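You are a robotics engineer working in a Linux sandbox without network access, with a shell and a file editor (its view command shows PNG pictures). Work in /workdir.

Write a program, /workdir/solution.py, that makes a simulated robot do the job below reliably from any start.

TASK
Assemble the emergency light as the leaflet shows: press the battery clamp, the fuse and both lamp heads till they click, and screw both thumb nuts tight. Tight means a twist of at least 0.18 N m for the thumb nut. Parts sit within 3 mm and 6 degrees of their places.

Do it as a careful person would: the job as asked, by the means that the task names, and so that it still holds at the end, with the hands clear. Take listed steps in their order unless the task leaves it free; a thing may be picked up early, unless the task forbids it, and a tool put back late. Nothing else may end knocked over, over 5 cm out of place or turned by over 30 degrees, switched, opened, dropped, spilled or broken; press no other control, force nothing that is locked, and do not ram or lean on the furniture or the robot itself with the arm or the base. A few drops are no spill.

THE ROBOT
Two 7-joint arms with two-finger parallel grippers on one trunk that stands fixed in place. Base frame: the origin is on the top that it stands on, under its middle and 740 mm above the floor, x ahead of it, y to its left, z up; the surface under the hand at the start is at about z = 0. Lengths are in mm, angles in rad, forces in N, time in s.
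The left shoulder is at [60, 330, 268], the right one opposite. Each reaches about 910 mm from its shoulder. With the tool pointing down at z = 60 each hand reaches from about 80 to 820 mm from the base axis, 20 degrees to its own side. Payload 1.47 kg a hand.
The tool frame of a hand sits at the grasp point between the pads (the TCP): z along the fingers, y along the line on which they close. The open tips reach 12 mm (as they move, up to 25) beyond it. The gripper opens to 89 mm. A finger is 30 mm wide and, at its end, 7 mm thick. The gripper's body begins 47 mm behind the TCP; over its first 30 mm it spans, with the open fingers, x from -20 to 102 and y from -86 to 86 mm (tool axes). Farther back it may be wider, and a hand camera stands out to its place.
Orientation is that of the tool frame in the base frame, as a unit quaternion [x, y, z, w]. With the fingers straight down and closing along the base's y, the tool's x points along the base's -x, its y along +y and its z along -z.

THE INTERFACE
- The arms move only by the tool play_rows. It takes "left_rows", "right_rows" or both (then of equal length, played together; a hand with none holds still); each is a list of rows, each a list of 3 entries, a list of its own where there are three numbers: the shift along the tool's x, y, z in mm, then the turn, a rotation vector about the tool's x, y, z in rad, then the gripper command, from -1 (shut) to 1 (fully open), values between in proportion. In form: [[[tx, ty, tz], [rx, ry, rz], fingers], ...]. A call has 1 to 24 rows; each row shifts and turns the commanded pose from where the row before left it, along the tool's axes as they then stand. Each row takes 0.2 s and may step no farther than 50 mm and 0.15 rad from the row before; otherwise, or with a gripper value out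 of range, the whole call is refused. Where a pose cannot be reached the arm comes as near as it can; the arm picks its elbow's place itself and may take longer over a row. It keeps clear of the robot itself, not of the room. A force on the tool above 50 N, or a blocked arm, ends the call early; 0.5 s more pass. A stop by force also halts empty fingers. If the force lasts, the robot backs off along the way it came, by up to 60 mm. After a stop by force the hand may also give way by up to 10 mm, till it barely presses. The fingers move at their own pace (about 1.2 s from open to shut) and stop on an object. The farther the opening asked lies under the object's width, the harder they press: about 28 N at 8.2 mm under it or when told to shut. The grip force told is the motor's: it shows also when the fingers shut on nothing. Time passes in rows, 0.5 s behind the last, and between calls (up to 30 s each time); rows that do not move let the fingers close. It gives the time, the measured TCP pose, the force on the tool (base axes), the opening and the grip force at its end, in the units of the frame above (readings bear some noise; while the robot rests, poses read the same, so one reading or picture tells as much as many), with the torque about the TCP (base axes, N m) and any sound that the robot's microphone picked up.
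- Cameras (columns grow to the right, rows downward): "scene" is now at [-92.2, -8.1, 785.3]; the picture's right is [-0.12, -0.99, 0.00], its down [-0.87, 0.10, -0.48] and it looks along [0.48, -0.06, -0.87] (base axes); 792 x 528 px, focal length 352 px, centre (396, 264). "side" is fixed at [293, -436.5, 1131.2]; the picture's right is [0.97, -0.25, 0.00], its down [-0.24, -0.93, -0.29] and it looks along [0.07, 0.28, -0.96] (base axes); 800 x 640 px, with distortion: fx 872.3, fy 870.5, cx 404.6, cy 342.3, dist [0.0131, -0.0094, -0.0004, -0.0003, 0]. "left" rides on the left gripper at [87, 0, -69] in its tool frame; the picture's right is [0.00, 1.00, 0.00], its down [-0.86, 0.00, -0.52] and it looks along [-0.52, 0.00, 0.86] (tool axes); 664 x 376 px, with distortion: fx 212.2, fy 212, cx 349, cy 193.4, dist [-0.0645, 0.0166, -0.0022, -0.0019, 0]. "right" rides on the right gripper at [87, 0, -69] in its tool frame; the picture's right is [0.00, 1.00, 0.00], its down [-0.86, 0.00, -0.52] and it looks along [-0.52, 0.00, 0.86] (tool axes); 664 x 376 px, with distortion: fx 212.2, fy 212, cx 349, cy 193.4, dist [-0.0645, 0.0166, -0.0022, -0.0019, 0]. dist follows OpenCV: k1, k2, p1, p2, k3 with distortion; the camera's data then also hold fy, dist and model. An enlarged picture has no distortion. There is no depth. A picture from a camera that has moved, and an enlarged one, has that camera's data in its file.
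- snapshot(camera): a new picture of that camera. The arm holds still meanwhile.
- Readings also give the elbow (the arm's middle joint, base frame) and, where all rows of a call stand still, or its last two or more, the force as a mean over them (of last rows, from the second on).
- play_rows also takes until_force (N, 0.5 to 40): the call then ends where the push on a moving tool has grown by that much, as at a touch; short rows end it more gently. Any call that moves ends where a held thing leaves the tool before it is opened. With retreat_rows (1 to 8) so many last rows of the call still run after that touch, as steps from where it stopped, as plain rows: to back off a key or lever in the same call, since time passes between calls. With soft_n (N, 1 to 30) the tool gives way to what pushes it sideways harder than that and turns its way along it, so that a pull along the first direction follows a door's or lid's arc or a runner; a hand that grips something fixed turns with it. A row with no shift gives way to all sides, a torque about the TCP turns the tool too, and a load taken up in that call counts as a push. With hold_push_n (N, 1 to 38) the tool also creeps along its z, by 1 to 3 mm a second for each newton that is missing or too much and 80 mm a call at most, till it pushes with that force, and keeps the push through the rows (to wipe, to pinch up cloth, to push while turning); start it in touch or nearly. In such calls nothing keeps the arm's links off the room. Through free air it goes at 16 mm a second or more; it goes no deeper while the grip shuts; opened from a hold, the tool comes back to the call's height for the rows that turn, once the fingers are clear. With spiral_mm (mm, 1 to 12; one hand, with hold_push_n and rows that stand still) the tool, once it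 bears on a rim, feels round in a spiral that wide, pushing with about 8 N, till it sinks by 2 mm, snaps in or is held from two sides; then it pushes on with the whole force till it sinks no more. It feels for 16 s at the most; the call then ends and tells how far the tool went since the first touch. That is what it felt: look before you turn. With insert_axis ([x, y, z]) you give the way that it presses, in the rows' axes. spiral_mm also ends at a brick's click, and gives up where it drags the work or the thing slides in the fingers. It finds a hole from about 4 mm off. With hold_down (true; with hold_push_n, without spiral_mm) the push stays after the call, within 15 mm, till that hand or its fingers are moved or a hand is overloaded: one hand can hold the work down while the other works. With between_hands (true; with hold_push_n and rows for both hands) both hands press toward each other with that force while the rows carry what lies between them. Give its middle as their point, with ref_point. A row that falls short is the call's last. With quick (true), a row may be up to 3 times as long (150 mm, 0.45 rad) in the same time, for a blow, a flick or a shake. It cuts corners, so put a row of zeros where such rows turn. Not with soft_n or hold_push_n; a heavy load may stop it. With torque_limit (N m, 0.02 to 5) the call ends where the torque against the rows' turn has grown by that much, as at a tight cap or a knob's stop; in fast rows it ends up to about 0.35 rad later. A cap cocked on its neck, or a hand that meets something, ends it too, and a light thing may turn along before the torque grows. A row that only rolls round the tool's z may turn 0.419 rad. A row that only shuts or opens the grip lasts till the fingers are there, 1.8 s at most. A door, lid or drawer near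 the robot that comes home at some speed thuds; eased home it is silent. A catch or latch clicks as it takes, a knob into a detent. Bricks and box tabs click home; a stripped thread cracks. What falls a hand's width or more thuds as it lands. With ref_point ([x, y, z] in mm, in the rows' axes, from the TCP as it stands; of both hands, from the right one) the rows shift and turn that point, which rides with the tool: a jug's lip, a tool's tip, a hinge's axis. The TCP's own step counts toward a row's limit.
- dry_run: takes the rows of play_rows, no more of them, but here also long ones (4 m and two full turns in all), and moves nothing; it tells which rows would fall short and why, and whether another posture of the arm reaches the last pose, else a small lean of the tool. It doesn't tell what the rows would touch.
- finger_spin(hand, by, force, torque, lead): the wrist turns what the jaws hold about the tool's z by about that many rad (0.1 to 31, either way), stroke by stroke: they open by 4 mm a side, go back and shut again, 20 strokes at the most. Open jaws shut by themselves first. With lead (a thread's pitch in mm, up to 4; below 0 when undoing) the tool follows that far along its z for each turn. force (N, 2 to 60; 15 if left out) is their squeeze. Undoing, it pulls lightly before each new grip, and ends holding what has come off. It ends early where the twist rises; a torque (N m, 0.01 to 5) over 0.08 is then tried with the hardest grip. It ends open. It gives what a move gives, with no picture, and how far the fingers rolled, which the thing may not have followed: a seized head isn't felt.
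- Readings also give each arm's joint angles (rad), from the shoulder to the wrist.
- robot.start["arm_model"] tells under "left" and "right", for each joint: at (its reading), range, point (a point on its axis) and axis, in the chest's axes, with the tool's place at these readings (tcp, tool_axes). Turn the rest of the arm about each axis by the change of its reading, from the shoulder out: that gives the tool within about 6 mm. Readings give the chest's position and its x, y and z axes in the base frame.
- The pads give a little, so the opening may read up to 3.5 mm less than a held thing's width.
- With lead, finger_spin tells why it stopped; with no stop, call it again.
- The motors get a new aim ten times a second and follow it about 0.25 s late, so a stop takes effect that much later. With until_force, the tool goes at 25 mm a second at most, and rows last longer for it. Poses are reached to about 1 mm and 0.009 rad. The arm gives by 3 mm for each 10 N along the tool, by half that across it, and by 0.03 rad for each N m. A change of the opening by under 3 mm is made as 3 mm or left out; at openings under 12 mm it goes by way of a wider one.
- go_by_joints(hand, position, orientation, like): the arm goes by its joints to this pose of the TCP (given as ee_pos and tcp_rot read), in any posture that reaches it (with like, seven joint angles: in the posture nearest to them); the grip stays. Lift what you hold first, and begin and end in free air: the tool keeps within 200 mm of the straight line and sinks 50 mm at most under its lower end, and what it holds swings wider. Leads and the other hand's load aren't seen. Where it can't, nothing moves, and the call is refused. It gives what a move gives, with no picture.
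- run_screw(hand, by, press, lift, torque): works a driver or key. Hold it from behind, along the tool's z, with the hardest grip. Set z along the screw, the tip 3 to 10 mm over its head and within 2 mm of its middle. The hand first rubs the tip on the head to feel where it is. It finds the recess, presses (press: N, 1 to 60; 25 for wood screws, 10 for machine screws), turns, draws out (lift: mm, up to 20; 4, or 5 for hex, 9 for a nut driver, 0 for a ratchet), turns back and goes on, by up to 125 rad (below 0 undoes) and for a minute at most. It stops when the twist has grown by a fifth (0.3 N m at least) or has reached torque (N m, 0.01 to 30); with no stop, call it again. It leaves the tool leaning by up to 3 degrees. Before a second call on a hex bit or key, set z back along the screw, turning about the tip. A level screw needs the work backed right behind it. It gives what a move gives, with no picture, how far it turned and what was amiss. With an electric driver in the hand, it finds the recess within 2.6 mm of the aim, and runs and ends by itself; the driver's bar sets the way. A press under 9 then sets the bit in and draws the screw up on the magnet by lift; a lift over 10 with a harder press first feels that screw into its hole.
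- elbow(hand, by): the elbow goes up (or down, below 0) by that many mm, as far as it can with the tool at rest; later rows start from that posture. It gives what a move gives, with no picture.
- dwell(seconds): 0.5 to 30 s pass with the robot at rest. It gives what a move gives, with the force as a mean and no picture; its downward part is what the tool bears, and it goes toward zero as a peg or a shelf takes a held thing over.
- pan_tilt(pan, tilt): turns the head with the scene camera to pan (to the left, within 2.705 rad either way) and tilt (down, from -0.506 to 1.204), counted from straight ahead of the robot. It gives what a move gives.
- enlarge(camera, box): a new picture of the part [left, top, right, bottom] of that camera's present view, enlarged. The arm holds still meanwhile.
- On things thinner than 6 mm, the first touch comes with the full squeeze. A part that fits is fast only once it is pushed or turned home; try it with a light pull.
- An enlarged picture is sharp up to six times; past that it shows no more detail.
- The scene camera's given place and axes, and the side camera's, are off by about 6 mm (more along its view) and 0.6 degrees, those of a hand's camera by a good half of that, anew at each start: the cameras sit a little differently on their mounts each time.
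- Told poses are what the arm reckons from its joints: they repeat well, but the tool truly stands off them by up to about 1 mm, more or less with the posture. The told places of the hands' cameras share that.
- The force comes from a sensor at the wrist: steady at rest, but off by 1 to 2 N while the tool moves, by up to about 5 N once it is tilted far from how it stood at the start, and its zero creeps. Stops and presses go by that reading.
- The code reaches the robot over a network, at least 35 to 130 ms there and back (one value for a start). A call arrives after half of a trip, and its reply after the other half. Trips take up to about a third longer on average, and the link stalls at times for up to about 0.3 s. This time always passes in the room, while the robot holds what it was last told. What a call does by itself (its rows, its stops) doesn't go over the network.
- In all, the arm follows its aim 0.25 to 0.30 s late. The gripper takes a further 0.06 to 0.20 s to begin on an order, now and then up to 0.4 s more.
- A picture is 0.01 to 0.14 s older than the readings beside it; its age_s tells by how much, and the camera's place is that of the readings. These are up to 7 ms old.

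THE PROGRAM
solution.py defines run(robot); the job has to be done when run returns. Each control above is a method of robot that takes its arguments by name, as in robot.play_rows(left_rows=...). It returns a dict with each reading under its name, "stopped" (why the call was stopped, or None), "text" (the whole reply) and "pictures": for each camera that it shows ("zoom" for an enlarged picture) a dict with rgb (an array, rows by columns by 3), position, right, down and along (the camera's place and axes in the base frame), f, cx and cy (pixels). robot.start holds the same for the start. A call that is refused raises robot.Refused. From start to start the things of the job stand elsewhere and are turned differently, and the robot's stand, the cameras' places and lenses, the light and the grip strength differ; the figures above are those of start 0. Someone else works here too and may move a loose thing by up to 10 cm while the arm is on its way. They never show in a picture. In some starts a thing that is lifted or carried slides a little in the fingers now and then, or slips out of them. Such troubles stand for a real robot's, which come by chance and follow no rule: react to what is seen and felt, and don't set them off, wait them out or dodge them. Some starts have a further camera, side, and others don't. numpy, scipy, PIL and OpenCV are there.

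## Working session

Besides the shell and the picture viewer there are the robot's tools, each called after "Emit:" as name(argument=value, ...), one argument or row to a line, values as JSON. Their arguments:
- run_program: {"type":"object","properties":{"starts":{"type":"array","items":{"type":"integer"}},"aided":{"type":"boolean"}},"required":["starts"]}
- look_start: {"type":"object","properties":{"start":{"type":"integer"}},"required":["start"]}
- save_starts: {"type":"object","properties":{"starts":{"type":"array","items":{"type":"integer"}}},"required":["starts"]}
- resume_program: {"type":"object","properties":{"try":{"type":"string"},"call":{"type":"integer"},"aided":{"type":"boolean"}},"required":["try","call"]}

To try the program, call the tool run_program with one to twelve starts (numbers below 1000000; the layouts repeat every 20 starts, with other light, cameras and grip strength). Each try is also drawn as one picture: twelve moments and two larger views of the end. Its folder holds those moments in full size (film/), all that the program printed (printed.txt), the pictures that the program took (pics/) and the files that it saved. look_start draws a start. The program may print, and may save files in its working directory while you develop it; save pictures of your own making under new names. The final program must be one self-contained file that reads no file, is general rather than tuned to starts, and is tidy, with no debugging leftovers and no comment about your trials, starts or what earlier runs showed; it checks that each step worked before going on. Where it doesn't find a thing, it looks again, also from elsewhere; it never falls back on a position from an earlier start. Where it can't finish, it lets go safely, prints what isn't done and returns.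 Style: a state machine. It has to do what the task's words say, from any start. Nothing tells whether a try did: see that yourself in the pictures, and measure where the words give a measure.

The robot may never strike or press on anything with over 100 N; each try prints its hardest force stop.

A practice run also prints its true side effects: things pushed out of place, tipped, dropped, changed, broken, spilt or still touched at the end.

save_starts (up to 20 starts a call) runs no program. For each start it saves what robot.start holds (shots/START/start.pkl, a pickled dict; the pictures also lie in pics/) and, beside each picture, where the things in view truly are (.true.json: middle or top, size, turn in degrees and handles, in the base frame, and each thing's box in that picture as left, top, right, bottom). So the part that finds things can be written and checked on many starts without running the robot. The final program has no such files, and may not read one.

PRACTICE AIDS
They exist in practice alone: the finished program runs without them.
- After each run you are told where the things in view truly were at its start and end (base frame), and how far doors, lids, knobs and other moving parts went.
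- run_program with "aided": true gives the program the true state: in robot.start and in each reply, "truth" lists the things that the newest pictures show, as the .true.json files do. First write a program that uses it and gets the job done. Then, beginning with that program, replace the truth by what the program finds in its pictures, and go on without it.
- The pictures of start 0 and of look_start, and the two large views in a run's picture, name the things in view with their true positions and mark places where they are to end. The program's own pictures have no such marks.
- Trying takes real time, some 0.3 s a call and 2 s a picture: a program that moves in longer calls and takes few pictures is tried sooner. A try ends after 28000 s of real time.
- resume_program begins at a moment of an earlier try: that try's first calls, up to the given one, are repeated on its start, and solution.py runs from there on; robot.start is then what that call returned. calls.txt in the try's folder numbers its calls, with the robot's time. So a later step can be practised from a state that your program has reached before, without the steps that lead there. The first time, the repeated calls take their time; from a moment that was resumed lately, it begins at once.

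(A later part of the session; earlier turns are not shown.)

```bash
cd /workdir; cat src/p30_hand.py; cat dev/hooks.py
```

```text
# ---------------------------------------------------------------- arms

OPEN_GAP = 88.9
DOWN = np.diag([-1.0, 1.0, -1.0])
STIFFNESS = 3.3     # N per mm along the tool
SIDE_GIVE = 0.15    # mm per N across it
DRIFT = 0.6         # mm that the tool moves outward for each mm that the arm gives upward


class Trouble(Exception):
    """A step did not go as it should."""


def pointing_down(x, y, z, yaw, lean=0.0):
    """Tool pose with the fingers down. At yaw 0 the camera is on the robot's side; a lean lifts the camera."""
    return pose((x, y, z), rot((0, 0, yaw)) @ rot((0, lean, 0)) @ DOWN)


def heading(T):
    """The yaw of a tool pose."""
    return math.atan2(-T[0, 1], T[1, 1])


class Kinematics:
    """Arm model, to choose postures that keep the elbow up and away from the walls beside the table."""

    def __init__(self, start, side):
        model = start["arm_model"][side]
        chest = np.array(start["chest position"], float)
        self.zero, self.range = np.array(model["at"]), np.array(model["range"])
        self.points, self.axes = np.array(model["point"]) + chest, unit(np.array(model["axis"]))
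        self.tool = pose(np.array(model["tcp"]) + chest, np.array(model["tool_axes"]).T)
        self.shoulder = self.points[0, :2]
        self.sense = float(np.sign(self.axes[0, 2]))

    def forward(self, q):
        T = np.eye(4)
        for point, axis, angle in zip(self.points, self.axes, q - self.zero):
            R = rot(axis * angle)
            T = T @ pose(point - R @ point, R)
        return T @ self.tool

    def reach(self, T):
        return float(np.linalg.norm(T[:2, 3] - self.shoulder))

    def solve(self, T, spare=0.0):
        """Joint angles for a pose with the arm in an upright plane, or None if it is out of reach.
        With spare=1 the joints keep some room for corrections."""
        margin = 0.02 + spare * np.array([0.1, 0.1, 0.1, 0.07, 0.1, 0.1, 0.2])
        low, high = self.range[:, 0] + margin, self.range[:, 1] - margin
        low[2], high[2], low[3] = -0.1, 0.1, 0.58 + 0.2 * spare
        offset = T[:2, 3] - self.shoulder
        bearing = self.sense * math.atan2(offset[1], offset[0])

        def miss(q):
            got = self.forward(q)
            return np.r_[(got[:3, 3] - T[:3, 3]) / 100, rotvec(got[:3, :3] @ T[:3, :3].T), 0.01 * q[2]]

        guess = [bearing, -0.1, 0, 2.2, 0, 0.9, wrap(bearing - self.sense * (heading(T) + math.pi))]
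        q = least_squares(miss, np.clip(guess, low, high), bounds=(low, high), max_nfev=60).x
        return q if np.abs(miss(q)[:6]).max() < 0.005 else None


class Hand:
    """One arm with its gripper and camera. It keeps track of the commanded pose."""

    def __init__(self, robot, side, latest):
        self.robot, self.side, self.latest = robot, side, latest
        self.arm = Kinematics(robot.start, side)
        self.lens = View(robot.start["pictures"][side])
        self.mount = inv(self.pose) @ self.lens.told
        self.correction = None
        self.aim, self.fingers = self.pose, 1.0
        self.tare, self.clicks = np.zeros(3), 0

    def reading(self, name):
        return self.latest[self.side + "_" + name]

    @property
    def pose(self):
        return pose(self.reading("ee_pos"), Rotation.from_quat(self.reading("tcp_rot")).as_matrix())

    @property
    def gap(self):
        return float(self.reading("finger_gap"))

    @property
    def load(self):
        return np.array(self.reading("wrist_force"), float) - self.tare

    def call(self, control, **arguments):
        """Use a control of the robot and take in its reply. Gives the reason if it stopped early."""
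        reply = getattr(self.robot, control)(**arguments)
        self.latest.update(reply)
        self.clicks += bool(re.search(r"heard:.*(snap|click)", reply["text"]))
        return reply["stopped"]

    def play(self, poses, **options):
        """Go through poses, one a row. Gives the reason if the robot stopped early."""
        for first in range(0, len(poses), 24):
            rows, way = [], [self.aim] + poses[first:first + 24]
            for before, after in zip(way, way[1:]):
                step = inv(before) @ after
                rows.append([step[:3, 3].tolist(), rotvec(step).tolist(), self.fingers])
            stopped = self.call("play_rows", **{self.side + "_rows": rows}, **options)
            self.aim = way[-1]
            if stopped:
                self.aim = self.pose
                if "row's line" in stopped:
                    along = unit(way[-1][:3, 3] - way[0][:3, 3])
                    gone = (self.aim[:3, 3] - way[0][:3, 3]) @ along
                    nearest = min(way, key=lambda T: np.linalg.norm(T[:3, 3] - self.aim[:3, 3]))
                    self.aim = pose(way[0][:3, 3] + gone * along, nearest[:3, :3])
                return stopped
        return None

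    def line(self, T, pace, ease=True):
        """Poses along a straight way to T, at most `pace` mm apart, slow at both ends."""
        shift, turn = T[:3, 3] - self.aim[:3, 3], rotvec(T[:3, :3] @ self.aim[:3, :3].T)
        rows = max(np.linalg.norm(shift) / pace, np.linalg.norm(turn) / 0.13, 1e-3)
        steps = np.ones(int(math.ceil(rows)))
        if ease:
            steps = np.r_[0.4, steps[1:], 0.5, 0.2, 0.05] if rows > 1 else np.array([0.6, 0.3, 0.1])
        return [pose(self.aim[:3, 3] + s * shift, rot(s * turn) @ self.aim[:3, :3])
                for s in np.cumsum(steps) / steps.sum()]

    def move(self, T, pace=30.0, **options):
        stopped = self.play(self.line(T, pace), **options)
        if stopped:
            raise Trouble(stopped)

    def creep(self, T):
        """A slow move near things, which must not touch anything."""
        self.move(T, 5.0, until_force=5)

    def rise(self, height):
        """Go straight up to that height, slowly at first."""
        gain = height - self.aim[2, 3]
        if gain > 0.5:
            self.move(raised(self.aim, min(gain, 24)), 6.0)
        if gain > 24:
            self.move(raised(self.aim, gain - 24))

    def travel(self, T):
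        """A long move through free air that ends in a tidy posture."""
        q = self.arm.solve(T)
        if q is None:
            raise Trouble("the %s hand cannot reach %s" % (self.side, T[:3, 3].round()))
        stopped = self.call("go_by_joints", hand=self.side, position=T[:3, 3].tolist(), like=q.tolist(),
                            orientation=Rotation.from_matrix(T[:3, :3]).as_quat().tolist())
        self.aim = self.pose if stopped else T
        if stopped:
            raise Trouble(stopped)

    def set_gap(self, gap):
        self.fingers = float(np.clip(2 * gap / OPEN_GAP - 1, -1, 1))
        self.play([self.aim])

    def press(self, floor, force):
        """Go down to a touch, then push in small steps till the tool is at height `floor`, pushes with
        `force` or a click is heard. The arm's bending is made up for and the tool yields to side forces,
        so that a part follows its lead-in. Ends without load and gives the height reached."""
        self.tare, clicks = self.tare + self.load, self.clicks
        self.play(self.line(raised(self.aim, floor - self.aim[2, 3]), 1.0, ease=False), until_force=3)
        start = self.aim
        outward = unit(start[:2, 3] - self.arm.shoulder)
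        wanted, trim, z = self.pose[:2, 3], np.zeros(2), start[2, 3]
        for _ in range(45):
            at, load = self.pose[:3, 3], self.load
            if at[2] < floor + 0.6 or load[2] > force - 1 or self.clicks > clicks:
                break
            side = SIDE_GIVE * load[:2]
            trim = np.clip(trim + 0.6 * (wanted - at[:2] + side), -5, 5)
            wanted = wanted + 0.5 * side
            z -= np.clip((force - load[2]) / STIFFNESS, 0.6, 1.5)
            bend = max(0.0, at[2] - z) if load[2] > 1.5 else 0.0
            if self.play([pose(np.r_[start[:2, 3] + trim - DRIFT * bend * outward, z], start[:3, :3])]):
                break
        reached = self.pose[:3, 3]
        self.play(self.line(pose(reached, start[:3, :3]), 5.0, ease=False))
        return reached[2]

    def look(self, points, margin=0.0):
        """An enlarged picture that takes in these points and a margin (mm) around them."""
        self.lens.T = self.pose @ self.mount @ (np.eye(4) if self.correction is None else self.correction)
        points = np.atleast_2d(points)
        uv = self.lens.project(points)
        size = np.array([self.lens.w, self.lens.h], float)
        pad = margin * max(self.lens.scale(p) for p in points)
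        low, high = np.clip(uv.min(0) - pad, 0, size), np.clip(uv.max(0) + pad, 0, size)
        half = size / 2 * np.clip(((high - low) / size).max(), 1 / 6, 0.999)
        middle = np.clip((low + high) / 2, half, size - half)
        self.call("enlarge", camera=self.side, box=np.r_[middle - half, middle + half].tolist())
        view = View(self.latest["pictures"]["zoom"], self.correction)
        view.tool = view.told @ inv(self.mount)
        view.blockers.append((gripper_shape(self.gap), view.tool))
        return view




# ======== development hooks (not part of the final program)
import pickle as _pickle, json as _json, time as _time, sys as _sys
from PIL import Image as _Image
np.set_printoptions(suppress=True, linewidth=200)
_N=[0]; _CALLS=[0]; _JOB=[None]
def fmt(T): return '%s r%s'%(T[:3,3].round(2).tolist(),rotvec(T).round(3).tolist())
def dump(tag,view,items=()):
    _N[0]+=1
    im=(255*(view.rgb/255.)**0.75).astype(np.uint8).copy()
    for sh,T in items:
        e=view.edges(sh,T); d,s=view.find_edges(e.uv,e.normal,4)
        for u,dd,ss in zip(e.uv,d,s):
            cv2.circle(im,(int(u[0]*16),int(u[1]*16)),14,(0,255,0) if (abs(dd)<1.6 and ss>2.5) else (255,0,255),-1,cv2.LINE_AA,4)
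    name='d%03d_%s'%(_N[0],tag.replace(' ','-'))
    cv2.putText(im,name,(4,14),0,0.5,(255,255,0),1)
    _Image.fromarray(im).save(name+'.jpg',quality=85)
    meta=dict(T=view.T,told=view.told,tool=getattr(view,'tool',None),items=[T for _,T in items],call=_CALLS[0],gap=_JOB[0].hand.gap)
    _pickle.dump(meta,open(name+'.pkl','wb'))
    return name[:4]
class Spy:
    def __init__(s,robot): s._r=robot; s.start=robot.start; s.Refused=robot.Refused; s.log=open('log.jsonl','w')
    def __getattr__(s,name):
        f=getattr(s._r,name)
        def call(**kw):
            _CALLS[0]+=1
            try: r=f(**kw)
            except s._r.Refused as e:
                print('   #%d %s REFUSED %s'%(_CALLS[0],name,e)); raise
            extra=[l for l in r['text'].split('\n') if not l.startswith(('time_s','left_','right_','chest','head pan','right joints allow','left joints allow','stops so far'))]
            s.log.write(_json.dumps(dict(n=_CALLS[0],name=name,kw=kw,r={k:v for k,v in r.items() if k not in('pictures','text')},extra=extra),default=str)+'\n'); s.log.flush()
            if name in ('enlarge','snapshot','dry_run','pan_tilt'):
                if 'heard' in r['text']: print('   #%d'%_CALLS[0],name,extra)
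                return r
            h=kw.get('hand') or ('left' if 'left_rows' in kw else 'right')
            opts={k:(round(v,2) if isinstance(v,float) else v) for k,v in kw.items() if k not in ('left_rows','right_rows','position','orientation','like','hand')}
            extra=' | '.join(extra).replace("the force on the tool changed by as much as was asked; the commanded pose now lies on the row's line, as far along as the tool got",'TOUCH')
            who=_sys._getframe(3).f_code.co_name
            print('   #%d t%.0f %s %s/%s%s p%s F%s gap %s/%s %s'%(_CALLS[0],r['time_s'],h[0],name.replace('play_rows','rows'),who,opts or '',r[h+'_ee_pos'],r[h+'_wrist_force'],r[h+'_finger_gap'],r[h+'_gripper_force'],extra))
            return r
        return call
def _wrap_fn(name):
    f=globals()[name]
    def g(*a,**k):
        t=_time.process_time(); r=f(*a,**k); who=_sys._getframe(1).f_code.co_name
        if name=='spot':
            print('  spot',a[1].name,[(round(s,2),T[:3,3].round().tolist(),round(yaw_of(T),2)) for s,T in r],dump('spot '+a[1].name,a[0],[(a[1].shape,T) for s,T in r[:2]]),'%.1fs'%(_time.process_time()-t))
        elif name=='calibrate': print('  calibrate',fmt(r[0]),fmt(r[1]),round(r[2],3))
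        elif who!='<genexpr>' or _sys._getframe(2).f_code.co_name!='locate':
            v=a[0][-1] if name=='fit' else a[0]
            print('  %s/%s'%(name,who),'d',fmt(inv(a[3])@r.T@inv(a[2])@a[3]),'at',r.T[:3,3].round(1).tolist(),'share %.2f n%d'%(r.share,r.count),dump(who.strip('<>')+' '+_JOB[0].todo[0].thing.name,v,[(a[1],r.T)]),'%.1fs'%(_time.process_time()-t))
        return r
    globals()[name]=g
for _n in ('spot','fit','locate','calibrate'): _wrap_fn(_n)
def _wrap_state(name):
    f=getattr(Job,name)
    def g(self):
        print('==',name,self.todo[0].thing.name if self.todo else '','#%d'%_CALLS[0]); 
        _pickle.dump({k:v for k,v in vars(self).items() if isinstance(v,(np.ndarray,int,float,bool,type(None)))}|dict(left=len(self.todo),side=self.hand.side,state=name,hands={s:(h.correction,h.aim,h.fingers) for s,h in self.hands.items()}),open('state%04d.pkl'%_CALLS[0],'wb'))
        return f(self)
    g.__name__=name; setattr(Job,name,g)
for _n in STATES if 'STATES' in globals() else ('find_housing','calibrate_camera','find','pick','carry','insert','press_home','screw','check','back_off','finish','give_up'): _wrap_state(_n)
def run(robot):
    job=Job(Spy(robot)); _JOB[0]=job
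    job.run()
```

```bash
cd /workdir; cat src/p40_job.py
```

```text
# ---------------------------------------------------------------- the job

CLEAR = 105.0           # a carried part's foot stays this high, over everything on the table
FREE = 150.0            # an empty hand moves about at this height or more
NUT_TORQUE, NUT_PITCH = 0.27, 1.0
FIT_FORCE, GRIP_PRESS, FINGER_PRESS = 18.0, 30.0, 44.0
TROUBLES_A_STEP = 10
LEANS = (0.0, 0.3, 0.45, 0.6)
NUDGES = ((0, 0), (0, 0), (0, 0.9), (0, -0.9), (1.0, 0), (-1.0, 0))
TABLE = (130, 680, -560, 560)
PARKS = {"right": pointing_down(300, -440, 300, -math.pi / 2), "left": pointing_down(300, 440, 300, math.pi)}
LOOKOUTS = (("right", 360, -290), ("right", 380, -20), ("left", 380, 280), ("right", 330, -360))


def step(thing, seat, way, fastening=None):
    """seat: where the part ends in the housing's frame; way: how far above that it first meets the others."""
    return SimpleNamespace(thing=thing, seat=np.array(seat, float), way=way, fastening=fastening)


LEAFLET = (
    step(BATTERY, (-40, 0, 6), 16),
    step(CLAMP, (-40, 0, 21.6), 29, "click"),
    step(BOARD, (41, 0, 12), 8),
    step(FUSE, (41, -16, 17.7), 7, "click"),
    step(PLUNGER, (0, 0, 18), 12),
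    step(COVER, (0, 0, 24), 18),
    step(NUT, (-STUD_X, 0, 59), 15, "screw"),
    step(NUT, (STUD_X, 0, 59), 15, "screw"),
    step(LAMP, (-SOCKET_X, 0, 24.7), 15.5, "click"),
    step(LAMP, (SOCKET_X, 0, 24.7), 15.5, "click"),
)


def grip_on(thing, flip=0.0, lean=0.0):
    """The tool's pose in the thing's frame. With a lean, the tips' lower corners go no deeper for it."""
    lift = max(0.0, 11 * math.sin(lean) - 6 * (1 - math.cos(lean)) - 1.5)
    pads = pointing_down(0, thing.grip_y, thing.top - thing.depth + 6 + lift, flip, lean)
    return pads @ pose((0, 0, 6 - tip_reach(thing.width)))


def upright(T):
    return flat(*T[:3, 3], yaw_of(T))


def outline(thing, T):
    return corners(T, min(thing.box[0], 200), thing.box[1], 0, thing.top)


class Job:
    """The state machine. Each state is a method that gives the next state."""

    def __init__(self, robot):
        self.robot, latest = robot, dict(robot.start)
        self.hands = {side: Hand(robot, side, latest) for side in ("right", "left")}
        self.hand = self.hands["right"]
        self.todo, self.placed = list(LEAFLET), Shape()
        self.housing, self.housing_sure = None, False
        self.part = self.grip = self.held = None
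        self.begin_step()

    def run(self):
        state = self.find_housing
        while state:
            try:
                state = state()
            except (Trouble, self.robot.Refused) as trouble:
                print("Trouble in %s: %s" % (state.__name__, trouble))
                self.troubles += 1
                if state == self.give_up:
                    break
                state = self.back_off if self.troubles <= TROUBLES_A_STEP else self.give_up
        for left in self.todo:
            print("Not done:", left.thing.name)

    # -------- helpers

    def begin_step(self):
        self.troubles = self.misfits = self.presses = self.lookout = 0
        self.fastened, self.seat_turn, self.guesses = False, 0.0, []

    @property
    def step(self):
        return self.todo[0]

    @property
    def thing(self):
        return self.step.thing

    @property
    def seat(self):
        return flat(*apply(self.housing, self.step.seat), yaw_of(self.housing) + self.seat_turn)

    @property
    def goal(self):
        """The tool's pose with the held part in its seat."""
        return self.seat @ inv(self.held)

    def assembly(self):
        """The housing with the parts that are in it, as one kind of thing."""
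        whole = SimpleNamespace(**vars(HOUSING))
        whole.shape = Shape().include(HOUSING.shape).include(self.placed, weight=0.5)
        return whole

    def park(self, hand):
        if np.linalg.norm(hand.aim[:3, 3] - PARKS[hand.side][:3, 3]) > 5:
            hand.rise(FREE)
            hand.travel(PARKS[hand.side])

    def use(self, hand):
        for other in self.hands.values():
            if other is not hand:
                self.park(other)
        self.hand = hand
        return hand

    def holding(self):
        return self.held is not None and abs(self.hand.gap - self.thing.width) < 3.5

    def check_hold(self):
        if not self.holding():
            raise Trouble("the %s is not in the fingers" % self.thing.name)

    def release(self):
        self.hand.set_gap(max(12.5, self.thing.width + 9))
        self.held = None

    def look(self, points, margin):
        view = self.hand.look(points, margin)
        if self.held is not None:
            view.blockers.append((self.thing.whole, view.tool @ self.held))
        return view

    def sight_part(self, slack):
        """A close look at the part where it is believed to stand, to within `slack` mm."""
        thing, T = self.thing, self.part
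        view = self.look(outline(thing, T), slack + 5)
        view.blockers.append((self.assembly().shape, self.housing))
        turn = min(0.25, 3 * slack / thing.size) if thing.turns else 0
        found = locate(view, thing.shape, T, T @ pose((0, 0, thing.top)), (slack, slack, 0, 0, 0, turn),
                       (20, 20, 0.5, 0.01, 0.01, 2 * turn), thing.size)
        if found.share < 0.55 or colour_at(view, thing, found.T) < 0.4:
            raise Trouble("the %s is not where it was seen" % thing.name)
        self.part = flat(*found.T[:2, 3], T[2, 3], yaw_of(found.T))

    def sight_held(self, view):
        """Measure how the part sits in the fingers, where it may have slid."""
        thing, T = self.thing, view.tool @ self.held
        view.blockers = view.blockers[:1] + [(self.assembly().shape, self.housing)]
        pads = flat(*apply(view.tool, (0, 0, tip_reach(thing.width) - 8)), heading(view.tool))
        found = fit([view], thing.whole, T, pads, (0.5, 0.5, 1.0, 0.01, 0.02, 0.01))
        if found.share < 0.85:
            slid = locate(view, thing.whole, T, pads, (5, 0, 14, 0, min(0.3, 30 / thing.size), 0),
                          (3, 0.5, 10, 0.01, 0.3, 0.01), max(thing.size, thing.top))
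            found = slid if slid.share > found.share + 0.08 else found
        if found.share < 0.45:
            raise Trouble("cannot see how the %s sits in the fingers" % thing.name)
        self.held = inv(view.tool) @ found.T
        view.blockers[1] = (thing.whole, found.T)

    def sight_housing(self, view):
        """Measure the housing anew, exactly around the present seat."""
        T, frame = flat(*self.housing[:2, 3], 0, yaw_of(self.housing)), self.seat
        for slack in (4, 40):
            found = locate(view, self.assembly().shape, T, frame, (slack, slack, 0, 0, 0, slack / 300),
                           (slack, slack, 0.4, 0.002, 0.002, slack / 200), 200)
            if found.share > 0.6:
                view.blockers.append((self.placed, found.T))
                self.housing = fit([view], HOUSING.shape, found.T, frame, (0.7, 0.7, 0.2, 0.001, 0.001, 0.002)).T
                view.blockers.pop()
                return
        self.housing_sure = False
        raise Trouble("the housing is not where it was seen")

    def choose_grip(self):
        """The hand, grip and ways round that have both the part and its seat well within reach."""
        thing, self.seat_turn = self.thing, 0.0
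        part = self.part if thing.turns else flat(*self.part[:3, 3])
        turns = {0: np.arange(4) * math.pi / 2, 1: (0.0,), 2: (0.0, math.pi)}[thing.turns]

        def best(hand, T, grip, turns):
            other = PARKS["left" if hand.side == "right" else "right"]
            ways = []
            for turn in turns:
                tool = T @ flat(0, 0, 0, turn) @ grip
                cost = 0.3 * abs(wrap(heading(tool) + 2.0)) + max(0.0, hand.arm.reach(tool) - 600) / 50
                if hand.arm.reach(tool) < 725 and np.linalg.norm(tool[:2, 3] - other[:2, 3]) > 220:
                    ways.append((cost, turn, tool))
            for cost, turn, tool in sorted(ways, key=lambda way: way[0]):
                if all(hand.arm.solve(raised(tool, up), 1) is not None for up in (0, CLEAR - T[2, 3])):
                    return cost, turn
            return math.inf, 0.0

        for lean in LEANS:
            plans = []
            for hand, flip in itertools.product(self.hands.values(), (0.0, math.pi) if thing.turns == 1 else (0.0,)):
                grip = grip_on(thing, flip, lean)
                pick, place = best(hand, part, grip, turns), best(hand, self.seat, grip, turns[::2] if not thing.turns else turns)
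                plans.append((pick[0] + place[0] + 0.5 * (hand.side == "left"), hand, grip, pick[1], place[1]))
            cost, hand, self.grip, turn, self.seat_turn = min(plans, key=lambda plan: plan[0])
            if cost < math.inf:
                self.part = part @ flat(0, 0, 0, turn)
                return hand
        raise Trouble("no hand reaches both the %s and its seat" % thing.name)

    def scene_view(self):
        for hand in self.hands.values():
            self.park(hand)
        return View(self.robot.snapshot(camera="scene")["pictures"]["scene"])

    def next_view(self, thing):
        """A wide view, each time from another place, and the part of the table that it shows."""
        lookouts = ((None,) if thing.size > 100 else ()) + LOOKOUTS
        lookout = lookouts[self.lookout % len(lookouts)]
        self.lookout += 1
        if lookout is None:
            return self.scene_view(), TABLE
        side, x, y = lookout
        holder = self.hand
        hand = self.use(self.hands[side])
        hand.rise(FREE)
        hand.travel(pointing_down(x, y - 60, 300, -math.pi / 2, 0.3))
        view = hand.look(corners(flat(x, y, 0), 380, 360, 0, 0))
        self.hand = holder if self.held is not None else hand
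        return view, (x - 200, x + 200, y - 190, y + 190)

    # -------- states

    def find_housing(self):
        view, region = self.next_view(HOUSING)
        score, T = spot(view, self.assembly(), np.eye(4), region)[0]
        if score < 0.4:
            raise Trouble("the housing does not show")
        if self.housing is not None and abs(wrap(yaw_of(T) - yaw_of(self.housing))) > math.pi / 2 and self.placed.rows:
            T = T @ flat(0, 0, 0, math.pi)
        self.housing, self.housing_sure = T, True
        return self.resume

    def resume(self):
        if not self.housing_sure:
            return self.find_housing
        if any(hand.correction is None for hand in self.hands.values()):
            return self.calibrate_camera
        if not self.todo:
            return self.finish
        return self.carry if self.holding() else self.find

    def calibrate_camera(self):
        """Look at the empty housing from all round, which tells where the hand's camera truly sits."""
        hand = self.use(self.hands["left" if self.hands["left"].correction is None else "right"])
        sense = 1 if hand.side == "right" else -1
        along = wrap(yaw_of(self.housing) + math.pi / 2, math.pi)
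        H, views, poses = self.housing, [], []
        self.housing_sure = False
        for turns, shift, z in ((1, 0, 150), (2, 0, 150), (3, 0, 150), (3, 60, 130), (3, -70, 180)):
            spot_on = flat(*H[:2, 3], 0, along) @ pose((0, sense * shift, 20))
            T = pointing_down(*spot_on[:2, 3], z, along + sense * turns * math.pi / 2)
            hand.move(T) if views else hand.travel(T)
            view = hand.look(spot_on[:3, 3], 75)
            found = locate(view, HOUSING.shape, H, spot_on, (12, 12, 0, 0, 0, 0.02) if views else (35, 35, 0, 0, 0, 0.08),
                           (20, 20, 6, 0.02, 0.02, 0.1), 200)
            if found.share < 0.5:
                raise Trouble("the housing is not where it was seen")
            H = H if views else flat(*found.T[:2, 3], 0, yaw_of(found.T))
            views.append(view)
            poses.append(found.T)
        correction, H, share = calibrate(views, poses)
        if share < 0.85:
            raise Trouble("the views of the housing do not agree")
        hand.correction, self.housing, self.housing_sure = correction, H, True
        self.begin_step()
        return self.resume

    def find(self):
        thing = self.thing
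        if not self.guesses:
            view, region = self.next_view(thing)
            guesses = spot(view, thing, flat(0, 0, thing.floor), region)
            least = max(0.42, guesses[0][0] - 0.15)
            self.guesses = sorted((T for score, T in guesses if score > least),
                                  key=lambda T: np.linalg.norm(T[:2, 3] - self.seat[:2, 3]))
        if not self.guesses:
            raise Trouble("the %s does not show" % thing.name)
        self.part = self.guesses.pop(0)
        return self.pick

    def pick(self):
        thing = self.thing
        hand = self.use(self.choose_grip())
        hand.rise(FREE)
        hand.travel(raised(self.part @ self.grip, CLEAR - self.part[2, 3]))
        hand.set_gap(thing.width + 13)
        self.sight_part(35 if thing.size > 100 else 8)
        over = thing.depth + 10
        hand.move(raised(self.part @ self.grip, CLEAR - self.part[2, 3]))
        hand.creep(raised(self.part @ self.grip, over))
        self.sight_part(2)
        hand.move(raised(self.part @ self.grip, over - 4), 3.0)
        hand.creep(self.part @ self.grip)
        hand.set_gap(0)
        missed = (inv(hand.pose) @ self.part @ self.grip)[:3, 3]
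        self.held = pose(missed * (1, 0, 1)) @ inv(self.grip)
        self.check_hold()
        self.guesses, self.lookout, self.fastened = [], 0, False
        return self.carry

    def carry(self):
        thing, hand = self.thing, self.use(self.hand)
        hand.rise(hand.aim[2, 3] + CLEAR - (hand.aim @ self.held)[2, 3])
        self.check_hold()
        aside = pose()
        if thing is COVER:
            toward = unit(self.housing[:3, 1]) * -np.sign(self.housing[0, 1])
            aside = pose(130 * toward)
        hand.travel(aside @ raised(self.goal, CLEAR - self.seat[2, 3]))
        self.check_hold()
        self.sight_held(self.look(outline(thing, hand.pose @ self.held), 14))
        self.sight_housing(self.look(corners(self.seat, 220 if thing is COVER else 130, 100, -10, 10), 0))
        hand.move(raised(self.goal, CLEAR - self.seat[2, 3]))
        return self.insert

    def insert(self):
        thing, hand, way = self.thing, self.hand, self.step.way
        hand.creep(raised(self.goal, way + 10))
        self.check_hold()
        view = self.look(np.r_[outline(thing, hand.pose @ self.held), outline(thing, self.seat)], 22)
        self.sight_held(view)
        if thing is not COVER:
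            self.sight_housing(view)
        nudge = self.housing[:3, :2] @ NUDGES[self.misfits % len(NUDGES)]
        goal, clicks = pose(nudge) @ self.goal, hand.clicks
        hand.move(raised(goal, way + 3), 3.0)
        fastening = self.step.fastening
        short = hand.press(goal[2, 3] - 2.5, GRIP_PRESS if fastening == "click" else FIT_FORCE) - goal[2, 3]
        self.fastened = fastening is None or (fastening == "click" and hand.clicks > clicks)
        self.check_hold()
        if short > {None: 2.5, "click": 9.0, "screw": 9.0}[fastening]:
            self.misfits += 1
            raise Trouble("the %s stops %.1f mm short" % (thing.name, short))
        self.release()
        self.rest_height = max(0.0, short)
        return self.check if self.fastened else self.screw if fastening == "screw" else self.press_home

    def press_home(self):
        """Press on the part's top with shut fingers."""
        thing, hand = self.thing, self.hand
        self.presses += 1
        spot_on = apply(self.seat, (40 if thing is COVER else 0, thing.grip_y, thing.top + tip_reach(0)))
        home = pointing_down(*spot_on, heading(hand.aim))
        hand.rise(home[2, 3] + self.rest_height + 12)
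        hand.set_gap(0)
        hand.move(raised(home, self.rest_height + 8), 6.0)
        clicks, clicking = hand.clicks, self.step.fastening == "click"
        hand.press(home[2, 3] - 4, FINGER_PRESS if clicking else FIT_FORCE)
        self.fastened = self.fastened or hand.clicks > clicks
        hand.rise(home[2, 3] + 14)
        hand.set_gap(thing.width + 30)
        return self.check

    def screw(self):
        hand, height = self.hand, self.rest_height
        x, y, z = (self.seat @ grip_on(NUT))[:3, 3]
        for _ in range(7):
            hand.move(pointing_down(x, y, z + max(1.0, height), heading(hand.aim)), 4.0)
            stopped = hand.call("finger_spin", hand=hand.side, by=31, force=15, torque=NUT_TORQUE, lead=NUT_PITCH)
            hand.aim, hand.fingers = hand.pose, 2 * hand.gap / OPEN_GAP - 1
            height = min(height, hand.aim[2, 3] - z)
            if stopped and "twist" in stopped:
                self.fastened = True
                break
        return self.check

    def check(self):
        """Look at the part from two heights and see that it sits in its place."""
        thing, hand = self.thing, self.hand
        views = []
        for height in (25, 90):
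            hand.rise(self.seat[2, 3] + thing.top + tip_reach(hand.gap) + height - 15)
            views.append(self.look(outline(thing, self.seat), 12 if height < 50 else 45))
        views[1].blockers.append((thing.shape, self.seat))
        self.sight_housing(views[1])
        views[1].blockers.pop()
        for view in views:
            view.blockers.append((self.assembly().shape, self.housing))
        seat, turn = self.seat, 0.1 if thing.turns else 0
        starts = search(views[1], thing.shape, seat, seat, (5, 5, 0, 0, 0, 0), thing.size)
        found = max((fit(views, thing.shape, seat, seat, (4, 4, 4, 0.04, 0.04, turn), start, (12, 8, 5, 3))
                     for start in starts), key=lambda f: f.share)
        if found.share < 0.5:
            raise Trouble("the %s does not show in its seat" % thing.name)
        off = inv(seat) @ found.T
        middle = apply(off, (0, 0, thing.top / 2)) - (0, 0, thing.top / 2)
        aside, self.rest_height = np.linalg.norm(middle[:2]), max(0.0, middle[2])
        if aside < 2.3 and abs(middle[2]) < 2.0 and np.linalg.norm(rotvec(off)) < 0.08 and self.fastened:
            print("The %s is in place." % thing.name)
            self.placed.include(thing.shape, self.step.seat)
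            self.todo.pop(0)
            self.begin_step()
            return self.resume
        if aside < 2.3 and self.presses < 2 and thing not in (NUT, PLUNGER):
            return self.press_home
        self.guesses, self.presses = [upright(found.T)], 0
        raise Trouble("the %s is not home" % thing.name)

    def back_off(self):
        """After a trouble: get clear, with the part if it is still held."""
        hand = self.hand
        if not self.holding():
            self.held = None
            if hand.aim[2, 3] < FREE and hand.fingers < 0 and hand.gap > 3:
                hand.set_gap(hand.gap + 8)
            hand.rise(FREE)
        return self.resume

    def finish(self):
        for hand in self.hands.values():
            self.park(hand)
        if not self.todo:
            print("The emergency light is assembled.")

    def give_up(self):
        """Put a held part back where it came from, and get the hands clear."""
        hand = self.hand
        if self.holding():
            back = self.part @ inv(self.held)
            hand.rise(hand.aim[2, 3] + CLEAR - (hand.aim @ self.held)[2, 3])
            hand.travel(raised(back, CLEAR - self.part[2, 3]))
            hand.play(hand.line(raised(back, -2), 3.0), until_force=4)
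            self.release()
        return self.finish()


def run(robot):
    Job(robot).run()
```

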